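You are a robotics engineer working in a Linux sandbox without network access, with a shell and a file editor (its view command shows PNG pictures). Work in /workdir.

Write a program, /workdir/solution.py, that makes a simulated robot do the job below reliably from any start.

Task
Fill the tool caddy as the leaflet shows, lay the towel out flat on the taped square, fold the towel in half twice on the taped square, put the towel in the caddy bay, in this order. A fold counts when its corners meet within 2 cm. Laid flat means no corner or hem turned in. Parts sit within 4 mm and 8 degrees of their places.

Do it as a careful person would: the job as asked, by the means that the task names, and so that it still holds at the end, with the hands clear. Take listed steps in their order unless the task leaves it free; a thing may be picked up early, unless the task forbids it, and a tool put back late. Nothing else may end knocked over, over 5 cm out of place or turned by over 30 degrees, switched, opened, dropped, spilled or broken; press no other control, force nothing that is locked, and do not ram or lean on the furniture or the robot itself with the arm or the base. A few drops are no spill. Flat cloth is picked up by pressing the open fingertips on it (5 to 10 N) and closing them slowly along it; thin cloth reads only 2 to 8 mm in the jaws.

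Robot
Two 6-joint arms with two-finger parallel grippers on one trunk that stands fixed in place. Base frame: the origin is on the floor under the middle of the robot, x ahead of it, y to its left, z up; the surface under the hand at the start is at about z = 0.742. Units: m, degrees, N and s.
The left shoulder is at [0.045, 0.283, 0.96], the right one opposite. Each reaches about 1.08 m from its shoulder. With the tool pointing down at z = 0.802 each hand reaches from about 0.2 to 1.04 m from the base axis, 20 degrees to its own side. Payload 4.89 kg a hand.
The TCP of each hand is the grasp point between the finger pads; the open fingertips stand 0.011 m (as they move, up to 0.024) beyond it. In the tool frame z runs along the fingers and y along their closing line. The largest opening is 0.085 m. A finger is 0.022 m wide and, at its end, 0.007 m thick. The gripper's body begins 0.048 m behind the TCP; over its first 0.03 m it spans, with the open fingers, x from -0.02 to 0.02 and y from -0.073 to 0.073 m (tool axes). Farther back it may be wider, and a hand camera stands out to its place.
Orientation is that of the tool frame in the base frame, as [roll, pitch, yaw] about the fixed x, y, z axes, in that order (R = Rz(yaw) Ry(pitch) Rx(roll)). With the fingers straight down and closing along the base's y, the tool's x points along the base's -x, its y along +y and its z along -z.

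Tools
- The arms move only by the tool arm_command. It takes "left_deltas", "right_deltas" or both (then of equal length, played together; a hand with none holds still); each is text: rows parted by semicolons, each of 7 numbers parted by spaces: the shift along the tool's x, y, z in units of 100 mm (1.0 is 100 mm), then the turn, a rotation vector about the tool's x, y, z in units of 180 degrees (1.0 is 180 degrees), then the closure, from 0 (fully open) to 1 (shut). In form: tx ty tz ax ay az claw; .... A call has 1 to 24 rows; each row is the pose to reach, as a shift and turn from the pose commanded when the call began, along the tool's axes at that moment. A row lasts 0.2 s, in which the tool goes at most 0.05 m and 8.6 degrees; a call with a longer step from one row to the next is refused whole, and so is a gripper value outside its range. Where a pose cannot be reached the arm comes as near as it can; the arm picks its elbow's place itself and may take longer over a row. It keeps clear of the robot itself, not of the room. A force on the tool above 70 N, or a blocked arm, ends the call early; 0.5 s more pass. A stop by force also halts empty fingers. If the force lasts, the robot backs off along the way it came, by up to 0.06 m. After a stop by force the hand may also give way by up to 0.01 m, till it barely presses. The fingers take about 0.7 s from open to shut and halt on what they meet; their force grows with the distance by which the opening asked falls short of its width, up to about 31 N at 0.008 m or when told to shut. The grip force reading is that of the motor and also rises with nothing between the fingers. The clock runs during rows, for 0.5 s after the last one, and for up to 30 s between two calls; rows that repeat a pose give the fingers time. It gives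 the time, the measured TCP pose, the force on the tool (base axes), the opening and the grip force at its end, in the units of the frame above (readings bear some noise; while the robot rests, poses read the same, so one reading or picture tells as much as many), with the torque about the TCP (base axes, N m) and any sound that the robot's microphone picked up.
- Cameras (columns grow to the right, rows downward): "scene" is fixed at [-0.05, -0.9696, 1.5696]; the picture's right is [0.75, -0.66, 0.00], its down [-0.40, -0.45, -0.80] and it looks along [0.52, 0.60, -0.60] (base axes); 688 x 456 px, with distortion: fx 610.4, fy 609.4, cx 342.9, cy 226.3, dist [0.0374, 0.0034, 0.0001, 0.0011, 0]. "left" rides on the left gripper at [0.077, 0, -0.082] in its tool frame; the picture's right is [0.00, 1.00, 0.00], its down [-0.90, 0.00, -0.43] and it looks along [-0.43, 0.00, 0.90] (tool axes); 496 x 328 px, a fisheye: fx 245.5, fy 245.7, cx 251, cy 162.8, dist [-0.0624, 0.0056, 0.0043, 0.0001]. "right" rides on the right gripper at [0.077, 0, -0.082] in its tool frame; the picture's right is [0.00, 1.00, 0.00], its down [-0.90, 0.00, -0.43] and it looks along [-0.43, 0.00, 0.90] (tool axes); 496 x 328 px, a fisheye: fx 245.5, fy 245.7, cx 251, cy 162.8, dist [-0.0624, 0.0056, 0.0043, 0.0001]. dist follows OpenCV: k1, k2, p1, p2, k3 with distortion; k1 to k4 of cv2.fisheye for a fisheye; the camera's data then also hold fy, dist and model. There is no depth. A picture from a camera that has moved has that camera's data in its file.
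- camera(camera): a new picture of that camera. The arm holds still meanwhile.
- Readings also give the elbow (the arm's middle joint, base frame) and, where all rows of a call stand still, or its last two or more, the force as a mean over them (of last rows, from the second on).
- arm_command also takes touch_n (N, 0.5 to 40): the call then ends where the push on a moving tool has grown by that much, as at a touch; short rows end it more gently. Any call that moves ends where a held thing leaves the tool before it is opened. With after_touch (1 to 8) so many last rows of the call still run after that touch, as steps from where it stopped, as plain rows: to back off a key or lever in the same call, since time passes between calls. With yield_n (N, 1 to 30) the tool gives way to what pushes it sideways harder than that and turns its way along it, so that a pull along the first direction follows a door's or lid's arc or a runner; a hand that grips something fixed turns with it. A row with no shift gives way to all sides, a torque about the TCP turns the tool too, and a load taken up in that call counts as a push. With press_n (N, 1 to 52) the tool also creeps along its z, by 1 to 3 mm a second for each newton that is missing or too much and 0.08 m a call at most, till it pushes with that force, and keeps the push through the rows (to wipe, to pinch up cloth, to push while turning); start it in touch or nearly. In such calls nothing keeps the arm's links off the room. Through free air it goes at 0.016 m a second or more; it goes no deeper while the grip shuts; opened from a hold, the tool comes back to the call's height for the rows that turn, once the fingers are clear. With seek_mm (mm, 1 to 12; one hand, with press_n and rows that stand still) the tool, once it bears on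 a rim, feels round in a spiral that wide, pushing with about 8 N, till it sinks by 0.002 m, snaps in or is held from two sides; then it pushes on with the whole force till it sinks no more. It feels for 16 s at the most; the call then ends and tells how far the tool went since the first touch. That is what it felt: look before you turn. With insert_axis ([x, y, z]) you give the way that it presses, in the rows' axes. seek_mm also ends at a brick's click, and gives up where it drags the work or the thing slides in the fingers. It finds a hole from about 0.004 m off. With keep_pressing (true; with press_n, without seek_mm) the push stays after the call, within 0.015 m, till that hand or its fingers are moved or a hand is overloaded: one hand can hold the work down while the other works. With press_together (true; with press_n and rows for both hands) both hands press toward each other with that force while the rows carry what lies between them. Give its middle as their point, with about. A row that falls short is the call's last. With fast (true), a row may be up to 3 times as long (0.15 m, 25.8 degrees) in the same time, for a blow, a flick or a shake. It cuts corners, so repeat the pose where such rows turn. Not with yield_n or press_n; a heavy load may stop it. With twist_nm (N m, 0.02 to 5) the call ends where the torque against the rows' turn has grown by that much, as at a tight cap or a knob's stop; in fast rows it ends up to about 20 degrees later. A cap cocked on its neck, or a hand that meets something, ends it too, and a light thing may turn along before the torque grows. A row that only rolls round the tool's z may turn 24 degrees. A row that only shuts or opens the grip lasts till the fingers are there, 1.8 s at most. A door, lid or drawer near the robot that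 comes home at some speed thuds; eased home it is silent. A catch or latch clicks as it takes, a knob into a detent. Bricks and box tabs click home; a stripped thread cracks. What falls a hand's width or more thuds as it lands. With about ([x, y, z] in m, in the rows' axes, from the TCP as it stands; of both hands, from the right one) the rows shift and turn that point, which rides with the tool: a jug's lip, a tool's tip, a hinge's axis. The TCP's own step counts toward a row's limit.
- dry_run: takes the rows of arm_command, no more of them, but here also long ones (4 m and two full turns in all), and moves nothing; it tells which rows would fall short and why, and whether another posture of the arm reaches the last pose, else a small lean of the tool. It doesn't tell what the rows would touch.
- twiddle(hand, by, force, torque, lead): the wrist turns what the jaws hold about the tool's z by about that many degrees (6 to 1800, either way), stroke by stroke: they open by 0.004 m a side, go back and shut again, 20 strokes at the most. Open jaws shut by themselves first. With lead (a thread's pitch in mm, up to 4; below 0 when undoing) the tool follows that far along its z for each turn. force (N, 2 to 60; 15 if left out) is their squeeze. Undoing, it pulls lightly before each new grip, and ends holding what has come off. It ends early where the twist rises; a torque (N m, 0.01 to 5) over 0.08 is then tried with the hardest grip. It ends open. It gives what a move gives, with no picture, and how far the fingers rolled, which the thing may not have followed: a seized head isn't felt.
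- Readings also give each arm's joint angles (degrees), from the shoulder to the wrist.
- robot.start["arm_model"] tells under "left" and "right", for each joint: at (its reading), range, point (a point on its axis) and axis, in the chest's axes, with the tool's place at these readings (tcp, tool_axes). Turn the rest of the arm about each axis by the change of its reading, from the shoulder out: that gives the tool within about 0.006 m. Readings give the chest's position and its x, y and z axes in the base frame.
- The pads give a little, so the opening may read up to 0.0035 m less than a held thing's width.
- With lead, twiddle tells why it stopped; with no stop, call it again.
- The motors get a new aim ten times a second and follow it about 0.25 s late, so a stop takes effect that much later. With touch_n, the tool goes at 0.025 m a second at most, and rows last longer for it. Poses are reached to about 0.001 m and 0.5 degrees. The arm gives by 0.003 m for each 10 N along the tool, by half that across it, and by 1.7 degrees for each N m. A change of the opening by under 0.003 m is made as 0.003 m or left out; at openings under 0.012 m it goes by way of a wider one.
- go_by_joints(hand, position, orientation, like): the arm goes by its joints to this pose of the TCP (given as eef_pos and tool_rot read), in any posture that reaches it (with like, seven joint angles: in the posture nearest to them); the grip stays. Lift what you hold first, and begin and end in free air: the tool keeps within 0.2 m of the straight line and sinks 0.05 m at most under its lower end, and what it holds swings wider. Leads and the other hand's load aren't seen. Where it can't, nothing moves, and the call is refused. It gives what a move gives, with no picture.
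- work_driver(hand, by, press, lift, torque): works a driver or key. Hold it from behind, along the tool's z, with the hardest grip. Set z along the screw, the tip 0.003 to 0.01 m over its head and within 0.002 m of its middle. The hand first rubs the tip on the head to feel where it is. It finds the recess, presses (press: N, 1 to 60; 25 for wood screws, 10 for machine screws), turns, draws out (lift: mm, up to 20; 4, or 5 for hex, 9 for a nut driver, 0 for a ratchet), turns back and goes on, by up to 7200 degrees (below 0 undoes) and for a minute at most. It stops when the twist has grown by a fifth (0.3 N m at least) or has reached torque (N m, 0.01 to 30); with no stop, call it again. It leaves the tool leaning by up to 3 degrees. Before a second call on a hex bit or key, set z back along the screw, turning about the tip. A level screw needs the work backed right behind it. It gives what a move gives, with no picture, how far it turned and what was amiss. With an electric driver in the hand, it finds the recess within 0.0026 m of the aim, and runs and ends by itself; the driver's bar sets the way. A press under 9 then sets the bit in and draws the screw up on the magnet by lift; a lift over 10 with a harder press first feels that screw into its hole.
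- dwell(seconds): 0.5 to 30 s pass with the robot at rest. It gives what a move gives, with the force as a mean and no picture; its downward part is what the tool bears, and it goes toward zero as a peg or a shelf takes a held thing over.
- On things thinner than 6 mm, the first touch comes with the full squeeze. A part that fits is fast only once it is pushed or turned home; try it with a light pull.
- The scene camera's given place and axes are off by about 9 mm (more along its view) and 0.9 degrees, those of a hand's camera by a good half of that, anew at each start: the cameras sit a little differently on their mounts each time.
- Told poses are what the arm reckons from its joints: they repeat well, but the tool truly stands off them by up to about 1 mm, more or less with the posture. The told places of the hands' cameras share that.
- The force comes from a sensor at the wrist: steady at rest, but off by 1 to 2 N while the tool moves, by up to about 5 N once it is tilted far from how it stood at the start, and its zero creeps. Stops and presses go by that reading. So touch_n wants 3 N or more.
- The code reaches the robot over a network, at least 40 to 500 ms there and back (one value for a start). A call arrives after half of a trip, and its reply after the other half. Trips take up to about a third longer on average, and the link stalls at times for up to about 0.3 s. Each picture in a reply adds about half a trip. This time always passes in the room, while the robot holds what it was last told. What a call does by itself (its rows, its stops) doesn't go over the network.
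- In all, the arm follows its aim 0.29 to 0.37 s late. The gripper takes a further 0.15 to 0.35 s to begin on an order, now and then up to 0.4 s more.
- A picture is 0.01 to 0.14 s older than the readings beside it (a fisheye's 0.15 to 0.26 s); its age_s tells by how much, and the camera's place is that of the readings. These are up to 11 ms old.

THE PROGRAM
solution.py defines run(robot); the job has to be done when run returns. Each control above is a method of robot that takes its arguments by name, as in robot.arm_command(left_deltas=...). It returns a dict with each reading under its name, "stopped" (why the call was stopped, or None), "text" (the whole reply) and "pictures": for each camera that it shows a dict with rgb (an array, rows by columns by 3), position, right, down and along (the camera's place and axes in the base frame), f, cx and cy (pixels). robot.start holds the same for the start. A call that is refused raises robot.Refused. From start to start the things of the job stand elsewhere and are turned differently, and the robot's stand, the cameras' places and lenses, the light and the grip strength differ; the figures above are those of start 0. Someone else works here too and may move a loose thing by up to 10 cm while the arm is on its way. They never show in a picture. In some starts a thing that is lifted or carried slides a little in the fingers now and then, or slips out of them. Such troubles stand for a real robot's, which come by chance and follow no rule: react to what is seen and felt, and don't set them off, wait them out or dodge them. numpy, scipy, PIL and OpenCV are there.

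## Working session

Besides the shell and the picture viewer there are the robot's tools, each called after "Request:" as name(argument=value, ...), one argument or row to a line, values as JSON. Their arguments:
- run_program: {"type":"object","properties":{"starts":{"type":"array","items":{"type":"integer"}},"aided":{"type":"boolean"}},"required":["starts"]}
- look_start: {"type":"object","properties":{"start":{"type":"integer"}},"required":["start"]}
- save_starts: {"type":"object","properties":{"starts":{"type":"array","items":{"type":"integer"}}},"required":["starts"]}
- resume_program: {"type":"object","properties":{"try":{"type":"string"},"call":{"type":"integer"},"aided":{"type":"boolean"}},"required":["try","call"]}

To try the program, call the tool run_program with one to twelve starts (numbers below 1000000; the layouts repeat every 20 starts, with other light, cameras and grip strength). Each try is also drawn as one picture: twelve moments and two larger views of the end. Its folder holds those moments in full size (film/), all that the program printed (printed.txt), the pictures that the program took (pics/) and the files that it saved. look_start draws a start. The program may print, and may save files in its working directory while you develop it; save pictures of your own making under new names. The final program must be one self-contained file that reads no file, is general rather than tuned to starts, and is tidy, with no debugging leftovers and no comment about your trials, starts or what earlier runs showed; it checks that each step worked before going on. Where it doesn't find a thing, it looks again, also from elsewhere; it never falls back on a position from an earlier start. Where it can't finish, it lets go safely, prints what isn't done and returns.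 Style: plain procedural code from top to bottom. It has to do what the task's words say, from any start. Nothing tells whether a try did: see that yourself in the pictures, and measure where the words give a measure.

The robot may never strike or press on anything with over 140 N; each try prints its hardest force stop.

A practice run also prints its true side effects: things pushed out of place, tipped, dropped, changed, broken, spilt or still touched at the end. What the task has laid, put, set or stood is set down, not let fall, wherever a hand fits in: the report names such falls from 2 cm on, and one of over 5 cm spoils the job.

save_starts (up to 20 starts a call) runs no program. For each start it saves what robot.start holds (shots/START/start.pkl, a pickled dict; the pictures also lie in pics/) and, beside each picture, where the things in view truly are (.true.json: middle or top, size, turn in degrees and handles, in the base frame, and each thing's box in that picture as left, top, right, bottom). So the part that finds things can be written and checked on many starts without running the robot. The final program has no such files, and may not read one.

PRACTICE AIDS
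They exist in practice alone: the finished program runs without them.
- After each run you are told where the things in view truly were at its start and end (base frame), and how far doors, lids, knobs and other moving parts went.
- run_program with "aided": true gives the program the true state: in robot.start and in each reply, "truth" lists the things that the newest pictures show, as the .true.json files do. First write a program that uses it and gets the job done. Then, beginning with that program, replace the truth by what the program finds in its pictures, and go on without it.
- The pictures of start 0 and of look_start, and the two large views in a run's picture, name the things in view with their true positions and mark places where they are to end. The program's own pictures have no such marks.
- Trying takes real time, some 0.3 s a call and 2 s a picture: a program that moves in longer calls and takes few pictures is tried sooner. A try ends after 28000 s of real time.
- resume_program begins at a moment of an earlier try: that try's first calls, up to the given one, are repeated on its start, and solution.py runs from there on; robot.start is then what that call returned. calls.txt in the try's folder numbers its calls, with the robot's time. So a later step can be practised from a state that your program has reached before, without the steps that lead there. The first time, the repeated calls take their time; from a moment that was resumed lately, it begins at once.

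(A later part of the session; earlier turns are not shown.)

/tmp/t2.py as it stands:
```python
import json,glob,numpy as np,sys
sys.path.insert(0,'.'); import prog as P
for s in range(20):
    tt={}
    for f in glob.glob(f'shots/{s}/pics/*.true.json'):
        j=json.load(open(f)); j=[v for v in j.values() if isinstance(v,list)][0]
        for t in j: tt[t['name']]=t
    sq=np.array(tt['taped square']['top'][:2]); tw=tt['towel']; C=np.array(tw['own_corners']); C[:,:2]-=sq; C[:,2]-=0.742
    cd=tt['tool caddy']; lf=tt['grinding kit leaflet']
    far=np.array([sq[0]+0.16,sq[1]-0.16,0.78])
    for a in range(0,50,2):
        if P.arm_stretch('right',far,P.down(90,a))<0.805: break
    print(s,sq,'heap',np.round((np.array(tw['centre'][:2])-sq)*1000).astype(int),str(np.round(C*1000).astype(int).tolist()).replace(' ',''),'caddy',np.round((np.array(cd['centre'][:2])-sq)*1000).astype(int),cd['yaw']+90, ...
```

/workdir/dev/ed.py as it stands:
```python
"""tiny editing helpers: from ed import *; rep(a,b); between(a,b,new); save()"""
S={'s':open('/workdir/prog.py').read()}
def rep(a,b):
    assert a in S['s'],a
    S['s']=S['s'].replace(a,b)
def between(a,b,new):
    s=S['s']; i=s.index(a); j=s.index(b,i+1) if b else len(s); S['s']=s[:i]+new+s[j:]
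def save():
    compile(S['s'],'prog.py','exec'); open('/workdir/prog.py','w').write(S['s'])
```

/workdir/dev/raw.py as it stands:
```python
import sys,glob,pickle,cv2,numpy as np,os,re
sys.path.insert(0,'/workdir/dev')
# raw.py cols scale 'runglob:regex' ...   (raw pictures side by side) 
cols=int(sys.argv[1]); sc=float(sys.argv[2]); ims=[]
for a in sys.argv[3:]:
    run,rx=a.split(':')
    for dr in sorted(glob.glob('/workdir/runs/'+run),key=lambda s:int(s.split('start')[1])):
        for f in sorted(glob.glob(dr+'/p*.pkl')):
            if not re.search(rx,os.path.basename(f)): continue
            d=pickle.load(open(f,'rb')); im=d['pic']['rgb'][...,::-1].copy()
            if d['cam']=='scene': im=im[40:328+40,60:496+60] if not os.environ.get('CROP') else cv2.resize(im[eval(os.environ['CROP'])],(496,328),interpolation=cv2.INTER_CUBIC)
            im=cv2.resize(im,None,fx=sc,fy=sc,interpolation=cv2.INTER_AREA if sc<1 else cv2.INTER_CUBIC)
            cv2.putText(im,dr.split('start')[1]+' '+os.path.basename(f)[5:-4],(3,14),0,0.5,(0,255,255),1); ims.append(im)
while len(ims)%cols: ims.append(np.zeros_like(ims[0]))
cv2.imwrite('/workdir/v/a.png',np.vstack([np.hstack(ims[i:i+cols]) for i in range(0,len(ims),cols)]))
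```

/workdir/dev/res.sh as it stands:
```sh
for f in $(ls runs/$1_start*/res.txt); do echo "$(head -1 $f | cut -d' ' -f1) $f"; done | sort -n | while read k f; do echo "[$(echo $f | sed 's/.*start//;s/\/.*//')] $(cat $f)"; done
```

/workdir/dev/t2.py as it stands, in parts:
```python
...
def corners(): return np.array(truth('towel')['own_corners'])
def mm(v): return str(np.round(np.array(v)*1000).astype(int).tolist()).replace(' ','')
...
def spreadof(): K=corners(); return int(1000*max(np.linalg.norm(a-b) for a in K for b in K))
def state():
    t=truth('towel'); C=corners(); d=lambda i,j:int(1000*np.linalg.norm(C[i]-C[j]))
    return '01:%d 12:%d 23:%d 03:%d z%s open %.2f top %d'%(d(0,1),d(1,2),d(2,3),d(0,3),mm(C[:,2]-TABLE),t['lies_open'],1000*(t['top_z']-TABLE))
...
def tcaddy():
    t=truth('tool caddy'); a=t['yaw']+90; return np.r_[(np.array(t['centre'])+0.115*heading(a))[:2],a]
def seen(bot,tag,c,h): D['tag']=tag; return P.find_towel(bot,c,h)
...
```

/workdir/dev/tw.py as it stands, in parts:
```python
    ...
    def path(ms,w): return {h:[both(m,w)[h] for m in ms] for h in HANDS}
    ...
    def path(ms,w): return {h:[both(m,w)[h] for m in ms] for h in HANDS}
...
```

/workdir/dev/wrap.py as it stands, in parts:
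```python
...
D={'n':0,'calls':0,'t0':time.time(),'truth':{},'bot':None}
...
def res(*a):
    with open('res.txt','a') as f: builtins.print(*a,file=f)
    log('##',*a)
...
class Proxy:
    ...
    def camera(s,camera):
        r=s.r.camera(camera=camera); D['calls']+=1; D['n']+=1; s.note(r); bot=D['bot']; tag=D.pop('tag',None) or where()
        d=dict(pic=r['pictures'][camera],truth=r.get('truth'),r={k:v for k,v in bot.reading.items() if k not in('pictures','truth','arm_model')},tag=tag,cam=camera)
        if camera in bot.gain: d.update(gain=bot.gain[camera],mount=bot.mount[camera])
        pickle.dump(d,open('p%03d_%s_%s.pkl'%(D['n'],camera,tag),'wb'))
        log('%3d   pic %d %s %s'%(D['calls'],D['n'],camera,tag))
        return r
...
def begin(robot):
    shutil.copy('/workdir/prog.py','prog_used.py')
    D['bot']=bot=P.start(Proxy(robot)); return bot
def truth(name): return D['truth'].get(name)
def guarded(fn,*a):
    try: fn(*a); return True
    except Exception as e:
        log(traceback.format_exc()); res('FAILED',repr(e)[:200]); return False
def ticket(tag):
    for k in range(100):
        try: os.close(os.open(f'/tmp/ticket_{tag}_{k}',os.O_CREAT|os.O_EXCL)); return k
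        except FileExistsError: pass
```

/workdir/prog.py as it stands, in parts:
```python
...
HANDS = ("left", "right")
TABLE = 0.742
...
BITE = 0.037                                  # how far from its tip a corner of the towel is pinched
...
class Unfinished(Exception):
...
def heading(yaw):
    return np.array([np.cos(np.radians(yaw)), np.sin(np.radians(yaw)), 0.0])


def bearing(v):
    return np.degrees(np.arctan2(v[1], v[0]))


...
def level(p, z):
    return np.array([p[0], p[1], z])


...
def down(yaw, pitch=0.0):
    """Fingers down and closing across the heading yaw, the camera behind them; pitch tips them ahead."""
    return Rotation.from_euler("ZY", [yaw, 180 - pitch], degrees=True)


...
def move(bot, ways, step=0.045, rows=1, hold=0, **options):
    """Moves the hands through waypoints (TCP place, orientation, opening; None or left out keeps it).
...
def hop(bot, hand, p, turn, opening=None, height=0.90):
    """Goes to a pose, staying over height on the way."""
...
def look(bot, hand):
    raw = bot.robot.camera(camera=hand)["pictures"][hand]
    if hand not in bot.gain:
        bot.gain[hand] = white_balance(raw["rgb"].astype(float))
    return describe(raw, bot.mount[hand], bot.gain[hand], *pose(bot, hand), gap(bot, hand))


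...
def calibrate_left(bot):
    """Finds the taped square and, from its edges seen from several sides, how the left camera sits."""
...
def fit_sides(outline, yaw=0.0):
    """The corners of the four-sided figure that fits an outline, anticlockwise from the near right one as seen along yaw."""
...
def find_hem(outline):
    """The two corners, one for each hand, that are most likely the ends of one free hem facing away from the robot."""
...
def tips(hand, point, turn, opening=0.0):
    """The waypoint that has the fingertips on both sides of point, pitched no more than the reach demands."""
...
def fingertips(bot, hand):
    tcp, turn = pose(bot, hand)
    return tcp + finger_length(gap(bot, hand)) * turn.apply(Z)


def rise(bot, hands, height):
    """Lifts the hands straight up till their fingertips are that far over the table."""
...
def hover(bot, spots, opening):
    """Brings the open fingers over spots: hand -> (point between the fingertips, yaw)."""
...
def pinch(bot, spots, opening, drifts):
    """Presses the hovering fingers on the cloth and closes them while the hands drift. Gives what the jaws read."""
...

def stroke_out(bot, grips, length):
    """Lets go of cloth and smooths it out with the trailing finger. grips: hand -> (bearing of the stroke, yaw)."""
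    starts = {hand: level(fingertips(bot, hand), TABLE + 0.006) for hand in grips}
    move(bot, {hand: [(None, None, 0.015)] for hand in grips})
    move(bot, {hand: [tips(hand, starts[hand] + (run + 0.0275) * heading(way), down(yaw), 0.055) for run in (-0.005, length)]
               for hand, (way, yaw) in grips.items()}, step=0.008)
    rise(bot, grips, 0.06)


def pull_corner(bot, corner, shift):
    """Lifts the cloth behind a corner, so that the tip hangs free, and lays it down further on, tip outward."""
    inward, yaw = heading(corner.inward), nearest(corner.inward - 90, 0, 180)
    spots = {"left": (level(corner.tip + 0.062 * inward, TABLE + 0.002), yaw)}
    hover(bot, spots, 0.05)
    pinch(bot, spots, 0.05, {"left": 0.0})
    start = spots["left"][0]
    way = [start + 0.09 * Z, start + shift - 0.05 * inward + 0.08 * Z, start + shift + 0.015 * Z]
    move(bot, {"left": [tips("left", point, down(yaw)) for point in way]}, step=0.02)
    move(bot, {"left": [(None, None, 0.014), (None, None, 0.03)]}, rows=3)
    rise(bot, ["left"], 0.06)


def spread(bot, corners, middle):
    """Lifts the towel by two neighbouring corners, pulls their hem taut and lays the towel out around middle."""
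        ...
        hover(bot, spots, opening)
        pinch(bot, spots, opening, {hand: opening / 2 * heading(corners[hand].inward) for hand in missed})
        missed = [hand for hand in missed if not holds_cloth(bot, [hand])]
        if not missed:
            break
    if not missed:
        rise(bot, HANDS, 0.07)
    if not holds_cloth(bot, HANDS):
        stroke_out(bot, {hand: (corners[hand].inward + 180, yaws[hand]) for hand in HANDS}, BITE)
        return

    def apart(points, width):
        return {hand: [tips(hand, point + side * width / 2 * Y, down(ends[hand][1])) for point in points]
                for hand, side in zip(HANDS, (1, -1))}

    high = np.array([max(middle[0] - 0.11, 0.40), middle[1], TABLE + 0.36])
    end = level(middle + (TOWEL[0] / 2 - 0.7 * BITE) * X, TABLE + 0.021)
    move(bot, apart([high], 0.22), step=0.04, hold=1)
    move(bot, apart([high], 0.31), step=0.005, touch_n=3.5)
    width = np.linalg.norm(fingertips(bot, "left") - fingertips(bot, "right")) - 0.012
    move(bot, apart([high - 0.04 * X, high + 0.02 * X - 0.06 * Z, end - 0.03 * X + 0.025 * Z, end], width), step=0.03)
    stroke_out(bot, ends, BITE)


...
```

View /workdir/v/a.png

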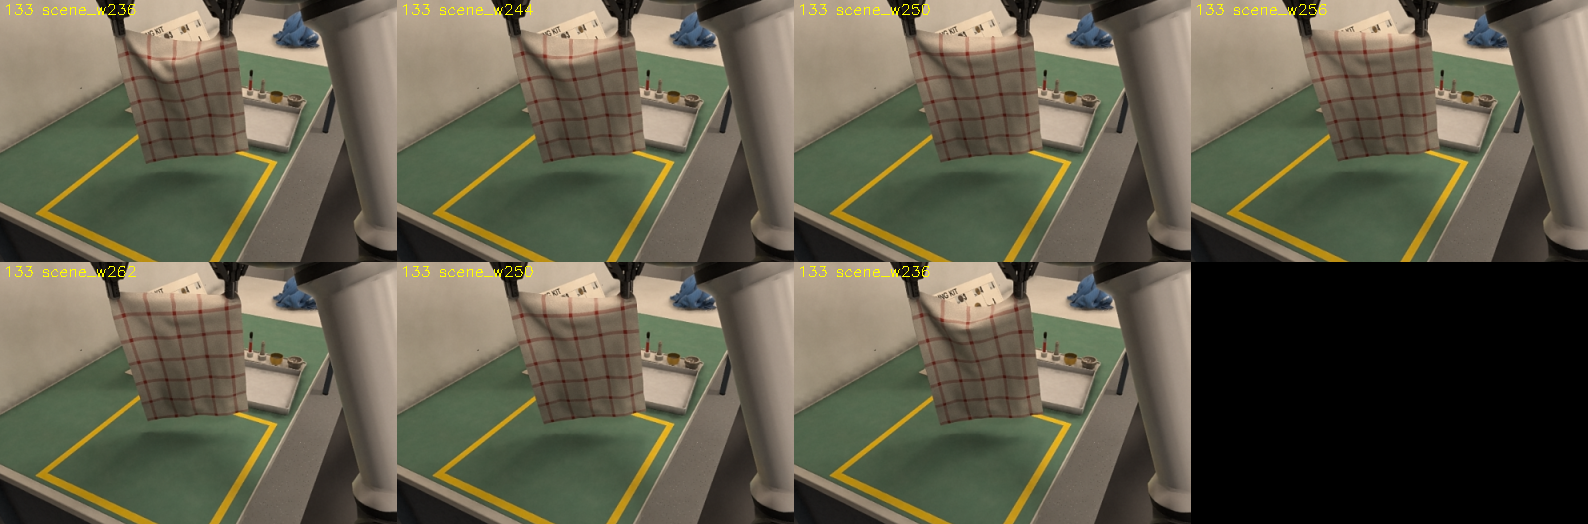

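```bash
cd /workdir
python3 - <<'E'
import sys; sys.path.insert(0,'dev')
from ed import *
between('def stroke_out','def pull_corner','''def drop_corners(bot, grips):
    """Opens the hands just over the table, the finger on the side of the cloth keeping its place.

    grips: hand -> (bearing of the held edge's outside, yaw).
    """
    move(bot, {hand: [tips(hand, fingertips(bot, hand) + 0.025 * heading(way), down(yaw), 0.05)]
               for hand, (way, yaw) in grips.items()}, hold=3)
    rise(bot, grips, 0.07)


''')
rep("stroke_out(bot, {hand: (corners[hand].inward + 180, yaws[hand]) for hand in HANDS}, BITE)","drop_corners(bot, {hand: (corners[hand].inward + 180, yaws[hand]) for hand in HANDS})")
rep("stroke_out(bot, ends, BITE)","drop_corners(bot, ends)")
rep("TABLE + 0.021)\n    move(bot, apart([high], 0.22)","TABLE + 0.028)\n    move(bot, apart([high], 0.22)")
save()
E
cat > dev/fu.py <<'E'
"""fold-under experiments"""
import sys; sys.path.insert(0,'/workdir/dev')
from t2 import *
SIDE={'left':1,'right':-1}
def pair(middle,line,width,z,op=0.0):
    """line: bearing from the right hand to the left"""
    return {h:tips(h,level(middle,TABLE+z)+s*width/2*heading(line),down(line+90+90*s),op) for h,s in SIDE.items()}
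def both(*ps): return {h:[p[h] for p in ps] for h in HANDS}
def inframe(v,way): return np.array([v@heading(way),v@heading(way+90),v[2]])
def show(bot,tag,way,origin,cams=('left',),hands=True):
    for c in cams: D['tag']=tag; bot.robot.camera(camera=c)
    res('  %-6s'%tag,' '.join('%d%s'%(i,mm(inframe(k-level(origin,TABLE),way))) for i,k in enumerate(corners())),' '.join(h[0]+mm(inframe(fingertips(bot,h)-level(origin,TABLE),way)) for h in HANDS) if hands else '')
def grab(bot,ends,sign,bite,inset,extra=0.016,z=0.0):
    """ends: hand -> end of the edge; sign +1: the edge's outside is at line-90"""
    line=bearing(ends['left']-ends['right']); out=heading(line-90*sign); op=bite+extra
    spots={h:(level(ends[h]-(bite-op/2)*out-s*inset*heading(line),TABLE+z),line+90+90*s) for h,s in SIDE.items()}
    P.hover(bot,spots,op); g=P.pinch(bot,spots,op,{h:-op/2*out for h in HANDS})
    return line,g
def under(bot,line0,line,sign,total,depth,F,free,tag,drop=0.025):
    """F: where the free edge's middle is to lie; free(): its ends {'left','right'}"""
    a,b=fingertips(bot,'left'),fingertips(bot,'right'); w=np.linalg.norm(a-b)+0.003; m=(a+b)/2
    way=line-90*sign; u=heading(way); u0=heading(line0-90*sign); L=total-depth; R=total/2-depth; top=L+0.04
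    ok=move(bot,both(pair(m-0.01*u0,line0,w,0.07),pair(m-0.35*L*u0,line0,w,0.85*L),pair(F,(line0+line)/2,w,top),pair(F+0.06*u,line,w,top)),step=0.035,hold=3)
    show(bot,'hang'+tag,way,F,('left','scene'))
    ok&=move(bot,both(pair(F+0.045*u,line,w,L+0.005),pair(F-(total/2+0.025)*u,line,w,R)),step=0.025); show(bot,'back'+tag,way,F,('left','right','scene'))
    E=free(); line2=bearing(E['left']-E['right']); u2=heading(line2-90*sign); S=(E['left']+E['right'])/2-total/2*u2
    last=np.degrees(np.arcsin(drop/R))
    ok&=move(bot,both(*[pair(S+R*np.cos(np.radians(a))*u2,line2,w,R*np.sin(np.radians(a))) for a in np.linspace(90,last,6)]),step=0.02); show(bot,'there'+tag,way,F,('left','right'))
    P.drop_corners(bot,{h:(line2-90*sign,line2+90+90*s) for h,s in SIDE.items()})
    if not ok: res('  NOT OK')
    return line2
E
cat > solution.py <<'E'
import sys; sys.path.insert(0,'/workdir/dev')
from fu import *
def job(bot):
    k=ticket('k'); sign=(1,-1)[k%2]; bite=(0.033,0.040,0.047)[k//2%3]; inset=(0.022,0.035)[k//6]
    res(k,'far' if sign>0 else 'near',bite,inset)
    hop(bot,'right',np.array([0.40,-0.40,1.05]),down(45)); look(bot,'right')
    calibrate_left(bot); sq=level(bot.square,TABLE); bot.caddy=tcaddy(); mid=sq+[-0.015,0.03,0]
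    o=seen(bot,'heap',sq-[0.07,0.06,0],0.35); hem=find_hem(o)
    P.spread(bot,hem.ends,mid)
    seen(bot,'flat',mid,0.45); res('lay',state())
    if truth('towel')['lies_open']<0.93: return
    K=corners(); held,fr=((2,3),(1,0)) if sign>0 else ((1,0),(2,3))
    line0,g=grab(bot,{'left':K[held[0]],'right':K[held[1]]},sign,bite,inset); res('  grab',g)
    c=sq+[-0.02,0,0]
    line=under(bot,line0,30,sign,0.35,bite-0.005,c+0.0875*heading(30-90*sign),lambda:{'left':corners()[fr[0]],'right':corners()[fr[1]]},'1')
    o=seen(bot,'once',c,0.35); way=line-90*sign; K=corners(); res('  ONCE',mm(inframe(K[held[0]]-K[fr[0]],way)),mm(inframe(K[held[1]]-K[fr[1]],way)),state())
    if max(np.linalg.norm(K[1]-K[2]),np.linalg.norm(K[0]-K[3]))>0.03: return
    Q=fit_sides(o,line)   # near right, far right, far left, near left as seen along line
    s2=1 if k//2%2 else -1; ends={'left':Q[2],'right':Q[1]} if s2>0 else {'left':Q[3],'right':Q[0]}
    line0,g=grab(bot,ends,s2,bite+0.003,0.026,z=0.001); res('  grab',s2,g,mm(np.linalg.norm(ends['left']-ends['right'])))
    fr=(0,3) if s2>0 else (1,2); wd=np.linalg.norm(ends['left']-ends['right'])
    def free():
        K=corners(); p=(K[fr[0]]+K[fr[1]])/2
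        return {'right':p,'left':p+wd*heading(115)} if sign>0 else {'left':p,'right':p-wd*heading(115)}
    under(bot,line0,115,s2,0.29,bite-0.002,c+0.07*heading(115-90*s2),free,'2')
    seen(bot,'twice',c,0.3); show(bot,'twice',115-90*s2,corners()[fr[0]],(),False); res('  SPREAD',spreadof(),'top',truth('towel')['top_z'])
def run(robot):
    guarded(job,begin(robot))
E
```

```text
(no output)
```

Request:
run_program(
  starts=[141,145,147,148,149,150,153,154,156,157,158,159],
  aided=true,
)

```text
start 141: the program ran to its end; ended at 112 s after 56 calls; force stops 0; side effects: none; picture: runs/031_start141/film.png
truly, at the start (base frame, m): tool caddy middle [0.624, -0.077, 0.756], turned -93.0 degrees; agate mortar middle [0.478, -0.285, 0.761], turned -90.0 degrees; brass sieve middle [0.551, -0.286, 0.76], turned -90.0 degrees; agate pestle middle [0.609, -0.286, 0.783], turned -90.0 degrees; powder brush middle [0.66, -0.286, 0.797], turned -90.0 degrees; micro spatula middle [0.711, -0.286, 0.802], turned -90.0 degrees; towel middle [0.535, 0.241, 0.759], its own corners [[0.491, 0.153, 0.743], [0.51, 0.292, 0.751], [0.501, 0.405, 0.743], [0.678, 0.206, 0.743]], 36% lying open; taped square top [0.65, 0.31, 0.742], turned -90.0 degrees; caddy bay top [0.588, -0.075, 0.746], turned -93.0 degrees; white drying tray middle [0.591, -0.286, 0.754], turned -90.0 degrees; grinding kit leaflet middle [0.919, -0.189, 0.875], turned -88.0 degrees
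truly, at the end (base frame, m): tool caddy middle [0.624, -0.077, 0.756], turned -93.0 degrees; agate mortar middle [0.478, -0.285, 0.761], turned -90.0 degrees; brass sieve middle [0.551, -0.286, 0.76], turned -90.0 degrees; agate pestle middle [0.609, -0.286, 0.783], turned -90.0 degrees; powder brush middle [0.66, -0.286, 0.797], turned -90.0 degrees; micro spatula middle [0.711, -0.286, 0.802], turned -90.0 degrees; towel middle [0.627, 0.341, 0.746], its own corners [[0.466, 0.324, 0.745], [0.69, 0.478, 0.746], [0.697, 0.485, 0.751], [0.479, 0.313, 0.759]], 47% lying open; taped square top [0.65, 0.31, 0.742], turned -90.0 degrees; caddy bay top [0.588, -0.075, 0.746], turned -93.0 degrees

start 145: the program ran to its end; ended at 143 s after 83 calls; force stops 0; side effects: none; picture: runs/031_start145/film.png
truly, at the start (base frame, m): tool caddy middle [0.594, -0.176, 0.756], turned -94.0 degrees; agate mortar middle [0.485, -0.382, 0.761], turned -92.0 degrees; brass sieve middle [0.558, -0.384, 0.76], turned -92.0 degrees; agate pestle middle [0.616, -0.386, 0.783], turned -92.0 degrees; powder brush middle [0.667, -0.387, 0.797], turned -92.0 degrees; micro spatula middle [0.718, -0.389, 0.802], turned -92.0 degrees; towel middle [0.582, 0.112, 0.759], its own corners [[0.569, 0.025, 0.743], [0.506, 0.139, 0.769], [0.523, 0.265, 0.743], [0.676, 0.093, 0.743]], 33% lying open; taped square top [0.65, 0.21, 0.742], turned -90.0 degrees; caddy bay top [0.557, -0.173, 0.746], turned -94.0 degrees; white drying tray middle [0.598, -0.385, 0.754], turned -92.0 degrees; grinding kit leaflet middle [0.917, -0.289, 0.875], turned -76.0 degrees
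truly, at the end (base frame, m): tool caddy middle [0.594, -0.176, 0.756], turned -94.0 degrees; agate mortar middle [0.485, -0.382, 0.761], turned -92.0 degrees; brass sieve middle [0.558, -0.384, 0.76], turned -92.0 degrees; agate pestle middle [0.616, -0.386, 0.783], turned -92.0 degrees; powder brush middle [0.667, -0.387, 0.797], turned -92.0 degrees; micro spatula middle [0.718, -0.389, 0.802], turned -92.0 degrees; towel middle [0.652, 0.243, 0.753], its own corners [[0.788, 0.239, 0.743], [0.725, 0.211, 0.75], [0.729, 0.208, 0.763], [0.674, 0.186, 0.743]], 27% lying open; taped square top [0.65, 0.21, 0.742], turned -90.0 degrees; caddy bay top [0.557, -0.173, 0.746], turned -94.0 degrees; white drying tray middle [0.598, -0.385, 0.754], turned -92.0 degrees

start 147: the program ran to its end; ended at 43 s after 27 calls; force stops 0; side effects: gk towel is still touched; picture: runs/031_start147/film.png
truly, at the start (base frame, m): tool caddy middle [0.609, -0.26, 0.756], turned -100.0 degrees; agate mortar middle [0.486, -0.478, 0.761], turned -88.0 degrees; brass sieve middle [0.559, -0.475, 0.76], turned -88.0 degrees; agate pestle middle [0.617, -0.473, 0.783], turned -88.0 degrees; powder brush middle [0.668, -0.471, 0.797], turned -88.0 degrees; micro spatula middle [0.719, -0.469, 0.802], turned -88.0 degrees; towel middle [0.59, 0.035, 0.759], its own corners [[0.546, -0.03, 0.743], [0.525, 0.073, 0.756], [0.586, 0.193, 0.744], [0.682, -0.026, 0.743]], 32% lying open; taped square top [0.65, 0.11, 0.742], turned -90.0 degrees; caddy bay top [0.573, -0.253, 0.746], turned -100.0 degrees; white drying tray middle [0.599, -0.474, 0.754], turned -88.0 degrees
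truly, at the end (base frame, m): tool caddy middle [0.609, -0.26, 0.756], turned -100.0 degrees; agate mortar middle [0.486, -0.478, 0.761], turned -88.0 degrees; brass sieve middle [0.559, -0.475, 0.76], turned -88.0 degrees; agate pestle middle [0.617, -0.473, 0.783], turned -88.0 degrees; powder brush middle [0.668, -0.471, 0.797], turned -88.0 degrees; micro spatula middle [0.719, -0.469, 0.802], turned -88.0 degrees; towel middle [0.588, 0.039, 0.762], its own corners [[0.545, -0.032, 0.743], [0.522, 0.073, 0.752], [0.606, 0.158, 0.818], [0.675, -0.01, 0.743]], 30% lying open; taped square top [0.65, 0.11, 0.742], turned -90.0 degrees; caddy bay top [0.573, -0.253, 0.746], turned -100.0 degrees

start 148: the program ran to its end; ended at 163 s after 84 calls; force stops 0; side effects: none; picture: runs/031_start148/film.png
truly, at the start (base frame, m): tool caddy middle [0.516, -0.174, 0.756], turned -87.0 degrees; agate mortar middle [0.439, -0.381, 0.761], turned -89.0 degrees; brass sieve middle [0.512, -0.379, 0.76], turned -89.0 degrees; agate pestle middle [0.57, -0.378, 0.783], turned -89.0 degrees; powder brush middle [0.621, -0.377, 0.797], turned -89.0 degrees; micro spatula middle [0.671, -0.376, 0.802], turned -89.0 degrees; towel middle [0.495, 0.177, 0.76], its own corners [[0.463, 0.114, 0.743], [0.463, 0.233, 0.757], [0.476, 0.326, 0.743], [0.606, 0.123, 0.744]], 31% lying open; taped square top [0.6, 0.21, 0.742], turned -90.0 degrees; caddy bay top [0.479, -0.176, 0.746], turned -87.0 degrees; grinding kit leaflet middle [0.862, -0.204, 0.875], turned -97.0 degrees; white drying tray middle [0.552, -0.378, 0.754], turned -89.0 degrees
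truly, at the end (base frame, m): tool caddy middle [0.516, -0.174, 0.756], turned -87.0 degrees; agate mortar middle [0.439, -0.381, 0.761], turned -89.0 degrees; brass sieve middle [0.512, -0.379, 0.76], turned -89.0 degrees; agate pestle middle [0.57, -0.378, 0.783], turned -89.0 degrees; powder brush middle [0.621, -0.377, 0.797], turned -89.0 degrees; micro spatula middle [0.671, -0.376, 0.802], turned -89.0 degrees; towel middle [0.566, 0.171, 0.747], its own corners [[0.543, 0.078, 0.745], [0.506, 0.095, 0.743], [0.553, 0.055, 0.744], [0.544, 0.059, 0.745]], 28% lying open; taped square top [0.6, 0.21, 0.742], turned -90.0 degrees; caddy bay top [0.479, -0.176, 0.746], turned -87.0 degrees; white drying tray middle [0.552, -0.378, 0.754], turned -89.0 degrees

start 149: the program ran to its end; ended at 109 s after 64 calls; force stops 0; side effects: none; picture: runs/031_start149/film.png
truly, at the start (base frame, m): tool caddy middle [0.519, -0.186, 0.756], turned -90.0 degrees; agate mortar middle [0.377, -0.375, 0.761], turned -90.0 degrees; brass sieve middle [0.45, -0.375, 0.76], turned -90.0 degrees; agate pestle middle [0.508, -0.375, 0.783], turned -90.0 degrees; powder brush middle [0.559, -0.375, 0.797], turned -90.0 degrees; micro spatula middle [0.61, -0.375, 0.802], turned -90.0 degrees; towel middle [0.508, 0.109, 0.759], its own corners [[0.457, 0.018, 0.743], [0.424, 0.132, 0.746], [0.51, 0.276, 0.743], [0.615, 0.039, 0.743]], 35% lying open; taped square top [0.55, 0.21, 0.742], turned -90.0 degrees; caddy bay top [0.482, -0.186, 0.746], turned -90.0 degrees; grinding kit leaflet middle [0.831, -0.22, 0.875], turned -77.0 degrees; white drying tray middle [0.49, -0.375, 0.754], turned -90.0 degrees
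truly, at the end (base frame, m): tool caddy middle [0.519, -0.186, 0.756], turned -90.0 degrees; agate mortar middle [0.377, -0.375, 0.761], turned -90.0 degrees; brass sieve middle [0.45, -0.375, 0.76], turned -90.0 degrees; agate pestle middle [0.508, -0.375, 0.783], turned -90.0 degrees; powder brush middle [0.559, -0.375, 0.797], turned -90.0 degrees; micro spatula middle [0.61, -0.375, 0.802], turned -90.0 degrees; towel middle [0.513, 0.149, 0.745], its own corners [[0.429, 0.013, 0.743], [0.674, 0.176, 0.743], [0.683, 0.126, 0.743], [0.442, 0.019, 0.743]], 52% lying open; taped square top [0.55, 0.21, 0.742], turned -90.0 degrees; caddy bay top [0.482, -0.186, 0.746], turned -90.0 degrees; white drying tray middle [0.49, -0.375, 0.754], turned -90.0 degrees

start 150: the program ran to its end; ended at 104 s after 61 calls; force stops 0; side effects: none; picture: runs/031_start150/film.png
truly, at the start (base frame, m): tool caddy middle [0.629, -0.278, 0.756], turned -94.0 degrees; agate mortar middle [0.527, -0.475, 0.761], turned -90.0 degrees; brass sieve middle [0.6, -0.475, 0.76], turned -90.0 degrees; agate pestle middle [0.658, -0.475, 0.783], turned -90.0 degrees; powder brush middle [0.709, -0.475, 0.797], turned -90.0 degrees; micro spatula middle [0.76, -0.475, 0.802], turned -90.0 degrees; towel middle [0.677, 0.071, 0.758], its own corners [[0.62, 0.022, 0.743], [0.6, 0.107, 0.754], [0.714, 0.229, 0.743], [0.776, -0.017, 0.743]], 36% lying open; taped square top [0.7, 0.11, 0.742], turned -90.0 degrees; caddy bay top [0.593, -0.275, 0.746], turned -94.0 degrees; white drying tray middle [0.64, -0.475, 0.754], turned -90.0 degrees; grinding kit leaflet middle [0.972, -0.338, 0.875], turned -87.0 degrees
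truly, at the end (base frame, m): tool caddy middle [0.629, -0.278, 0.756], turned -94.0 degrees; agate mortar middle [0.527, -0.475, 0.761], turned -90.0 degrees; brass sieve middle [0.6, -0.475, 0.76], turned -90.0 degrees; agate pestle middle [0.658, -0.475, 0.783], turned -90.0 degrees; powder brush middle [0.709, -0.475, 0.797], turned -90.0 degrees; micro spatula middle [0.76, -0.475, 0.802], turned -90.0 degrees; towel middle [0.677, 0.165, 0.745], its own corners [[0.509, 0.159, 0.743], [0.747, 0.32, 0.743], [0.746, 0.311, 0.743], [0.551, 0.128, 0.753]], 52% lying open; taped square top [0.7, 0.11, 0.742], turned -90.0 degrees; caddy bay top [0.593, -0.275, 0.746], turned -94.0 degrees; white drying tray middle [0.64, -0.475, 0.754], turned -90.0 degrees

start 153: the program ran to its end; ended at 122 s after 65 calls; force stops 0; side effects: none; picture: runs/031_start153/film.png
truly, at the start (base frame, m): tool caddy middle [0.474, -0.273, 0.756], turned -83.0 degrees; agate mortar middle [0.377, -0.475, 0.761], turned -90.0 degrees; brass sieve middle [0.45, -0.475, 0.76], turned -90.0 degrees; agate pestle middle [0.508, -0.475, 0.783], turned -90.0 degrees; powder brush middle [0.559, -0.475, 0.797], turned -90.0 degrees; micro spatula middle [0.61, -0.475, 0.802], turned -90.0 degrees; towel middle [0.453, 0.022, 0.758], its own corners [[0.393, -0.031, 0.743], [0.412, 0.093, 0.767], [0.476, 0.177, 0.743], [0.557, -0.067, 0.743]], 34% lying open; taped square top [0.55, 0.11, 0.742], turned -90.0 degrees; caddy bay top [0.438, -0.277, 0.746], turned -83.0 degrees; grinding kit leaflet middle [0.802, -0.348, 0.875], turned -94.0 degrees; white drying tray middle [0.49, -0.475, 0.754], turned -90.0 degrees
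truly, at the end (base frame, m): tool caddy middle [0.474, -0.273, 0.756], turned -83.0 degrees; agate mortar middle [0.377, -0.475, 0.761], turned -90.0 degrees; brass sieve middle [0.45, -0.475, 0.76], turned -90.0 degrees; agate pestle middle [0.508, -0.475, 0.783], turned -90.0 degrees; powder brush middle [0.559, -0.475, 0.797], turned -90.0 degrees; micro spatula middle [0.61, -0.475, 0.802], turned -90.0 degrees; towel middle [0.541, 0.063, 0.746], its own corners [[0.456, -0.075, 0.743], [0.699, 0.085, 0.743], [0.709, 0.053, 0.743], [0.469, -0.073, 0.747]], 48% lying open; taped square top [0.55, 0.11, 0.742], turned -90.0 degrees; caddy bay top [0.438, -0.277, 0.746], turned -83.0 degrees; white drying tray middle [0.49, -0.475, 0.754], turned -90.0 degrees

start 154: the program ran to its end; ended at 57 s after 35 calls; force stops 0; side effects: none; picture: runs/031_start154/film.png
truly, at the start (base frame, m): tool caddy middle [0.587, -0.17, 0.756], turned -87.0 degrees; agate mortar middle [0.475, -0.381, 0.761], turned -86.0 degrees; brass sieve middle [0.548, -0.375, 0.76], turned -86.0 degrees; agate pestle middle [0.606, -0.371, 0.783], turned -86.0 degrees; powder brush middle [0.656, -0.367, 0.797], turned -86.0 degrees; micro spatula middle [0.707, -0.363, 0.802], turned -86.0 degrees; towel middle [0.594, 0.152, 0.758], its own corners [[0.543, 0.095, 0.743], [0.514, 0.178, 0.744], [0.6, 0.307, 0.743], [0.693, 0.071, 0.743]], 32% lying open; taped square top [0.65, 0.21, 0.742], turned -90.0 degrees; caddy bay top [0.55, -0.172, 0.746], turned -87.0 degrees; white drying tray middle [0.588, -0.372, 0.754], turned -86.0 degrees; grinding kit leaflet middle [0.915, -0.261, 0.875], turned -79.0 degrees
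truly, at the end (base frame, m): tool caddy middle [0.587, -0.17, 0.756], turned -87.0 degrees; agate mortar middle [0.475, -0.381, 0.761], turned -86.0 degrees; brass sieve middle [0.548, -0.375, 0.76], turned -86.0 degrees; agate pestle middle [0.606, -0.371, 0.783], turned -86.0 degrees; powder brush middle [0.656, -0.367, 0.797], turned -86.0 degrees; micro spatula middle [0.707, -0.363, 0.802], turned -86.0 degrees; towel middle [0.608, 0.077, 0.755], its own corners [[0.471, 0.14, 0.743], [0.588, 0.077, 0.743], [0.676, 0.099, 0.743], [0.796, 0.094, 0.763]], 35% lying open; taped square top [0.65, 0.21, 0.742], turned -90.0 degrees; caddy bay top [0.55, -0.172, 0.746], turned -87.0 degrees; white drying tray middle [0.588, -0.372, 0.754], turned -86.0 degrees

start 156: the program ran to its end; ended at 111 s after 57 calls; force stops 0; side effects: none; picture: runs/031_start156/film.png
truly, at the start (base frame, m): tool caddy middle [0.556, -0.236, 0.756], turned -92.0 degrees; agate mortar middle [0.427, -0.425, 0.761], turned -90.0 degrees; brass sieve middle [0.5, -0.425, 0.76], turned -90.0 degrees; agate pestle middle [0.558, -0.425, 0.783], turned -90.0 degrees; powder brush middle [0.609, -0.425, 0.797], turned -90.0 degrees; micro spatula middle [0.66, -0.425, 0.802], turned -90.0 degrees; towel middle [0.538, 0.106, 0.761], its own corners [[0.503, 0.057, 0.743], [0.474, 0.144, 0.763], [0.528, 0.254, 0.743], [0.649, 0.052, 0.743]], 31% lying open; taped square top [0.6, 0.16, 0.742], turned -90.0 degrees; caddy bay top [0.52, -0.235, 0.746], turned -92.0 degrees; white drying tray middle [0.54, -0.425, 0.754], turned -90.0 degrees; grinding kit leaflet middle [0.88, -0.246, 0.875], turned -75.0 degrees
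truly, at the end (base frame, m): tool caddy middle [0.556, -0.236, 0.756], turned -92.0 degrees; agate mortar middle [0.427, -0.425, 0.761], turned -90.0 degrees; brass sieve middle [0.5, -0.425, 0.76], turned -90.0 degrees; agate pestle middle [0.558, -0.425, 0.783], turned -90.0 degrees; powder brush middle [0.609, -0.425, 0.797], turned -90.0 degrees; micro spatula middle [0.66, -0.425, 0.802], turned -90.0 degrees; towel middle [0.556, 0.106, 0.745], its own corners [[0.467, -0.03, 0.743], [0.718, 0.12, 0.743], [0.716, 0.092, 0.756], [0.475, -0.027, 0.744]], 48% lying open; taped square top [0.6, 0.16, 0.742], turned -90.0 degrees; caddy bay top [0.52, -0.235, 0.746], turned -92.0 degrees; white drying tray middle [0.54, -0.425, 0.754], turned -90.0 degrees

start 157: the program ran to its end; ended at 148 s after 85 calls; force stops 0; side effects: none; picture: runs/031_start157/film.png
truly, at the start (base frame, m): tool caddy middle [0.656, -0.13, 0.756], turned -86.0 degrees; agate mortar middle [0.527, -0.325, 0.761], turned -90.0 degrees; brass sieve middle [0.6, -0.325, 0.76], turned -90.0 degrees; agate pestle middle [0.658, -0.325, 0.783], turned -90.0 degrees; powder brush middle [0.709, -0.325, 0.797], turned -90.0 degrees; micro spatula middle [0.76, -0.325, 0.802], turned -90.0 degrees; towel middle [0.584, 0.196, 0.758], its own corners [[0.53, 0.137, 0.743], [0.538, 0.246, 0.762], [0.601, 0.358, 0.743], [0.66, 0.127, 0.743]], 32% lying open; taped square top [0.7, 0.26, 0.742], turned -90.0 degrees; caddy bay top [0.62, -0.132, 0.746], turned -86.0 degrees; white drying tray middle [0.64, -0.325, 0.754], turned -90.0 degrees; grinding kit leaflet middle [0.998, -0.183, 0.875], turned -104.0 degrees
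truly, at the end (base frame, m): tool caddy middle [0.656, -0.13, 0.756], turned -86.0 degrees; agate mortar middle [0.527, -0.325, 0.761], turned -90.0 degrees; brass sieve middle [0.6, -0.325, 0.76], turned -90.0 degrees; agate pestle middle [0.658, -0.325, 0.783], turned -90.0 degrees; powder brush middle [0.709, -0.325, 0.797], turned -90.0 degrees; micro spatula middle [0.76, -0.325, 0.802], turned -90.0 degrees; towel middle [0.652, 0.193, 0.754], its own corners [[0.56, 0.244, 0.743], [0.583, 0.335, 0.744], [0.541, 0.203, 0.743], [0.727, 0.167, 0.751]], 37% lying open; taped square top [0.7, 0.26, 0.742], turned -90.0 degrees; caddy bay top [0.62, -0.132, 0.746], turned -86.0 degrees; white drying tray middle [0.64, -0.325, 0.754], turned -90.0 degrees

start 158: the program ran to its end; ended at 108 s after 70 calls; force stops 0; side effects: none; picture: runs/031_start158/film.png
truly, at the start (base frame, m): tool caddy middle [0.602, -0.076, 0.756], turned -89.0 degrees; agate mortar middle [0.48, -0.279, 0.761], turned -91.0 degrees; brass sieve middle [0.553, -0.28, 0.76], turned -91.0 degrees; agate pestle middle [0.611, -0.281, 0.783], turned -91.0 degrees; powder brush middle [0.662, -0.282, 0.797], turned -91.0 degrees; micro spatula middle [0.713, -0.282, 0.802], turned -91.0 degrees; towel middle [0.532, 0.275, 0.758], its own corners [[0.473, 0.214, 0.743], [0.475, 0.334, 0.756], [0.536, 0.43, 0.743], [0.63, 0.195, 0.743]], 33% lying open; taped square top [0.65, 0.31, 0.742], turned -90.0 degrees; caddy bay top [0.566, -0.077, 0.746], turned -89.0 degrees; white drying tray middle [0.593, -0.281, 0.754], turned -91.0 degrees; grinding kit leaflet middle [0.928, -0.083, 0.875], turned -99.0 degrees
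truly, at the end (base frame, m): tool caddy middle [0.602, -0.076, 0.756], turned -89.0 degrees; agate mortar middle [0.48, -0.279, 0.761], turned -91.0 degrees; brass sieve middle [0.553, -0.28, 0.76], turned -91.0 degrees; agate pestle middle [0.611, -0.281, 0.783], turned -91.0 degrees; powder brush middle [0.662, -0.282, 0.797], turned -91.0 degrees; micro spatula middle [0.713, -0.282, 0.802], turned -91.0 degrees; towel middle [0.828, 0.44, 0.75], its own corners [[0.768, 0.489, 0.75], [0.814, 0.551, 0.746], [0.724, 0.584, 0.74], [0.88, 0.377, 0.743]], 38% lying open; taped square top [0.65, 0.31, 0.742], turned -90.0 degrees; caddy bay top [0.566, -0.077, 0.746], turned -89.0 degrees; white drying tray middle [0.593, -0.281, 0.754], turned -91.0 degrees; door lever middle [1.222, 0.761, 1.021], turned to -0.0 degrees (shut 0.0, open 40.0)
truly, parts that move: door lever turns from 0 (shut) to 40 (open) degrees: -0 at the start, -0 to -0 on the way, -0 at the end

start 159: the program ran to its end; ended at 147 s after 80 calls; force stops 0; side effects: none; picture: runs/031_start159/film.png
truly, at the start (base frame, m): tool caddy middle [0.563, -0.135, 0.756], turned -90.0 degrees; agate mortar middle [0.477, -0.325, 0.761], turned -90.0 degrees; brass sieve middle [0.55, -0.325, 0.76], turned -90.0 degrees; agate pestle middle [0.608, -0.325, 0.783], turned -90.0 degrees; powder brush middle [0.659, -0.325, 0.797], turned -90.0 degrees; micro spatula middle [0.71, -0.325, 0.802], turned -90.0 degrees; towel middle [0.624, 0.205, 0.759], its own corners [[0.56, 0.149, 0.743], [0.554, 0.249, 0.76], [0.66, 0.366, 0.743], [0.717, 0.119, 0.743]], 35% lying open; taped square top [0.65, 0.26, 0.742], turned -90.0 degrees; caddy bay top [0.527, -0.135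, 0.746], turned -90.0 degrees; white drying tray middle [0.59, -0.325, 0.754], turned -90.0 degrees; grinding kit leaflet middle [0.923, -0.193, 0.875], turned -70.0 degrees
truly, at the end (base frame, m): tool caddy middle [0.563, -0.135, 0.756], turned -90.0 degrees; agate mortar middle [0.477, -0.325, 0.761], turned -90.0 degrees; brass sieve middle [0.55, -0.325, 0.76], turned -90.0 degrees; agate pestle middle [0.608, -0.325, 0.783], turned -90.0 degrees; powder brush middle [0.659, -0.325, 0.797], turned -90.0 degrees; micro spatula middle [0.71, -0.325, 0.802], turned -90.0 degrees; towel middle [0.814, 0.376, 0.75], its own corners [[0.789, 0.434, 0.744], [0.792, 0.492, 0.745], [0.709, 0.516, 0.741], [0.888, 0.327, 0.743]], 37% lying open; taped square top [0.65, 0.26, 0.742], turned -90.0 degrees; caddy bay top [0.527, -0.135, 0.746], turned -90.0 degrees; white drying tray middle [0.59, -0.325, 0.754], turned -90.0 degrees; door lever middle [1.222, 0.711, 1.021], turned to -0.0 degrees (shut 0.0, open 40.0)
truly, parts that move: door lever turns from 0 (shut) to 40 (open) degrees: -0 at the start, -0 to -0 on the way, -0 at the end
```

```bash
cd /workdir; bash dev/res.sh 031 | grep -v "there\|back" | cut -c1-170
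```

```text
[149] 0 far 0.033 0.022
lay 01:293 12:348 23:271 03:337 z[1,1,2,1] open 0.98 top 15
  grab {'left': 0.0024, 'right': 0.0024}
  hang1  0[54,-181,49] 1[54,100,30] 2[60,135,359] 3[61,-131,363] l[60,114,358] r[60,-115,358]
  ONCE [49,-14,0] [0,14,0] 01:294 12:50 23:263 03:14 z[1,1,1,1] open 0.52 top 22
[157] 1 near 0.033 0.022
lay 01:292 12:355 23:286 03:342 z[1,1,1,1] open 0.99 top 13
  grab {'left': 0.0023, 'right': 0.0023}
  hang1  0[60,147,357] 1[60,-148,359] 2[51,-142,31] 3[60,139,47] l[59,-126,358] r[58,125,362]
  ONCE [-14,-17,0] [23,6,-4] 01:292 12:22 23:271 03:24 z[1,1,1,5] open 0.51 top 19
  grab -1 {'left': 0.0035, 'right': 0.0113} 183
  hang2  0[-52,-105,219] 1[-130,-192,1] 2[-104,-151,1] 3[-91,79,45] l[-53,-103,218] r[-69,26,200]
  NOT OK
  twice  0[59,73,1] 1[0,0,2] 2[94,102,1] 3[-60,213,9] 
  SPREAD 221 top 0.78
[153] 2 far 0.04 0.022
lay 01:290 12:348 23:281 03:346 z[1,1,1,1] open 0.97 top 11
  grab {'left': 0.0032, 'right': 0.0072}
  hang1  0[72,-156,41] 1[45,126,41] 2[59,137,351] 3[60,-137,362] l[58,119,352] r[58,-120,352]
  ONCE [33,-7,0] [5,12,4] 01:290 12:33 23:271 03:13 z[1,1,1,5] open 0.48 top 26
[158] 3 near 0.04 0.022
lay 01:290 12:346 23:266 03:335 z[3,1,5,1] open 0.98 top 11
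  grab {'left': 0.0071, 'right': 0.008}
  hang1  0[-89,191,1] 1[85,-11,116] 2[-38,-263,5] 3[-251,-102,1] l[73,-4,118] r[-144,119,116]
  NOT OK
FAILED Unfinished('an arm was stopped on its way')
[154] 4 far 0.047 0.022
lay 01:132 12:90 23:121 03:328 z[1,1,1,21] open 0.35 top 37
[147] 5 near 0.047 0.022
FAILED Unfinished('an arm was stopped on its way')
[145] 6 far 0.033 0.035
lay 01:291 12:343 23:275 03:341 z[2,1,2,1] open 0.97 top 17
  grab {'left': 0.0024, 'right': 0.0028}
  hang1  0[8,-177,60] 1[66,95,27] 2[72,122,376] 3[64,-118,378] l[62,103,357] r[63,-102,358]
  ONCE [26,-9,11] [13,7,0] 01:266 12:29 23:251 03:14 z[1,1,12,1] open 0.41 top 34
  grab 1 {'left': 0.0036, 'right': 0.0032} 161
  hang2  0[25,-45,17] 1[19,-68,290] 2[17,-81,299] 3[-7,-50,65] l[28,55,296] r[18,-53,301]
  NOT OK
  twice  0[0,0,1] 1[-69,1,8] 2[-67,-3,21] 3[-126,0,1] 
  SPREAD 125 top 0.781
[150] 7 near 0.033 0.035
lay 01:288 12:353 23:278 03:334 z[1,3,5,10] open 0.98 top 14
  grab {'left': 0.0024, 'right': 0.0024}
  hang1  0[66,144,358] 1[72,-131,362] 2[37,-158,38] 3[71,119,42] l[61,-111,359] r[60,111,359]
  ONCE [7,-6,0] [49,19,-10] 01:287 12:9 23:267 03:53 z[1,1,1,11] open 0.52 top 17
[148] 8 far 0.04 0.035
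lay 01:288 12:351 23:276 03:340 z[2,1,1,7] open 0.97 top 12
  grab {'left': 0.0027, 'right': 0.008}
  hang1  0[65,-154,39] 1[46,132,39] 2[62,130,362] 3[60,-127,348] l[60,104,351] r[59,-103,352]
  ONCE [9,-16,0] [13,12,0] 01:292 12:18 23:264 03:17 z[1,1,1,1] open 0.48 top 30
  grab -1 {'left': 0.0085, 'right': 0.004} 162
  hang2  0[61,84,287] 1[54,83,21] 2[30,102,44] 3[69,99,308] l[58,-56,289] r[60,56,289]
  twice  0[-26,31,3] 1[0,0,1] 2[-26,56,2] 3[-19,49,3] 
  SPREAD 61 top 0.764
[159] 9 near 0.04 0.035
lay 01:290 12:353 23:282 03:348 z[2,1,1,1] open 0.99 top 12
  grab {'left': 0.0068, 'right': 0.008}
  hang1  0[-32,158,1] 1[91,-17,149] 2[-44,-260,1] 3[-269,-86,1] l[60,-9,146] r[-127,107,145]
  NOT OK
FAILED Unfinished('an arm was stopped on its way')
[156] 10 far 0.047 0.035
lay 01:291 12:351 23:282 03:343 z[1,1,6,1] open 0.98 top 11
  grab {'left': 0.0029, 'right': 0.0029}
  hang1  0[56,-186,58] 1[38,96,31] 2[61,131,355] 3[59,-137,354] l[60,106,344] r[59,-107,345]
  ONCE [25,-13,13] [1,9,1] 01:292 12:30 23:269 03:8 z[1,1,14,2] open 0.48 top 22
[141] 11 near 0.047 0.035
lay 01:289 12:349 23:276 03:348 z[1,1,1,1] open 0.98 top 12
  grab {'left': 0.0029, 'right': 0.0024}
  hang1  0[62,139,336] 1[64,-134,339] 2[57,-135,42] 3[49,130,62] l[60,-112,344] r[61,109,349]
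  ONCE [-2,10,-5] [16,5,-14] 01:271 12:11 23:277 03:22 z[3,4,9,17] open 0.47 top 26
FAILED Unfinished('an arm was stopped on its way')
```

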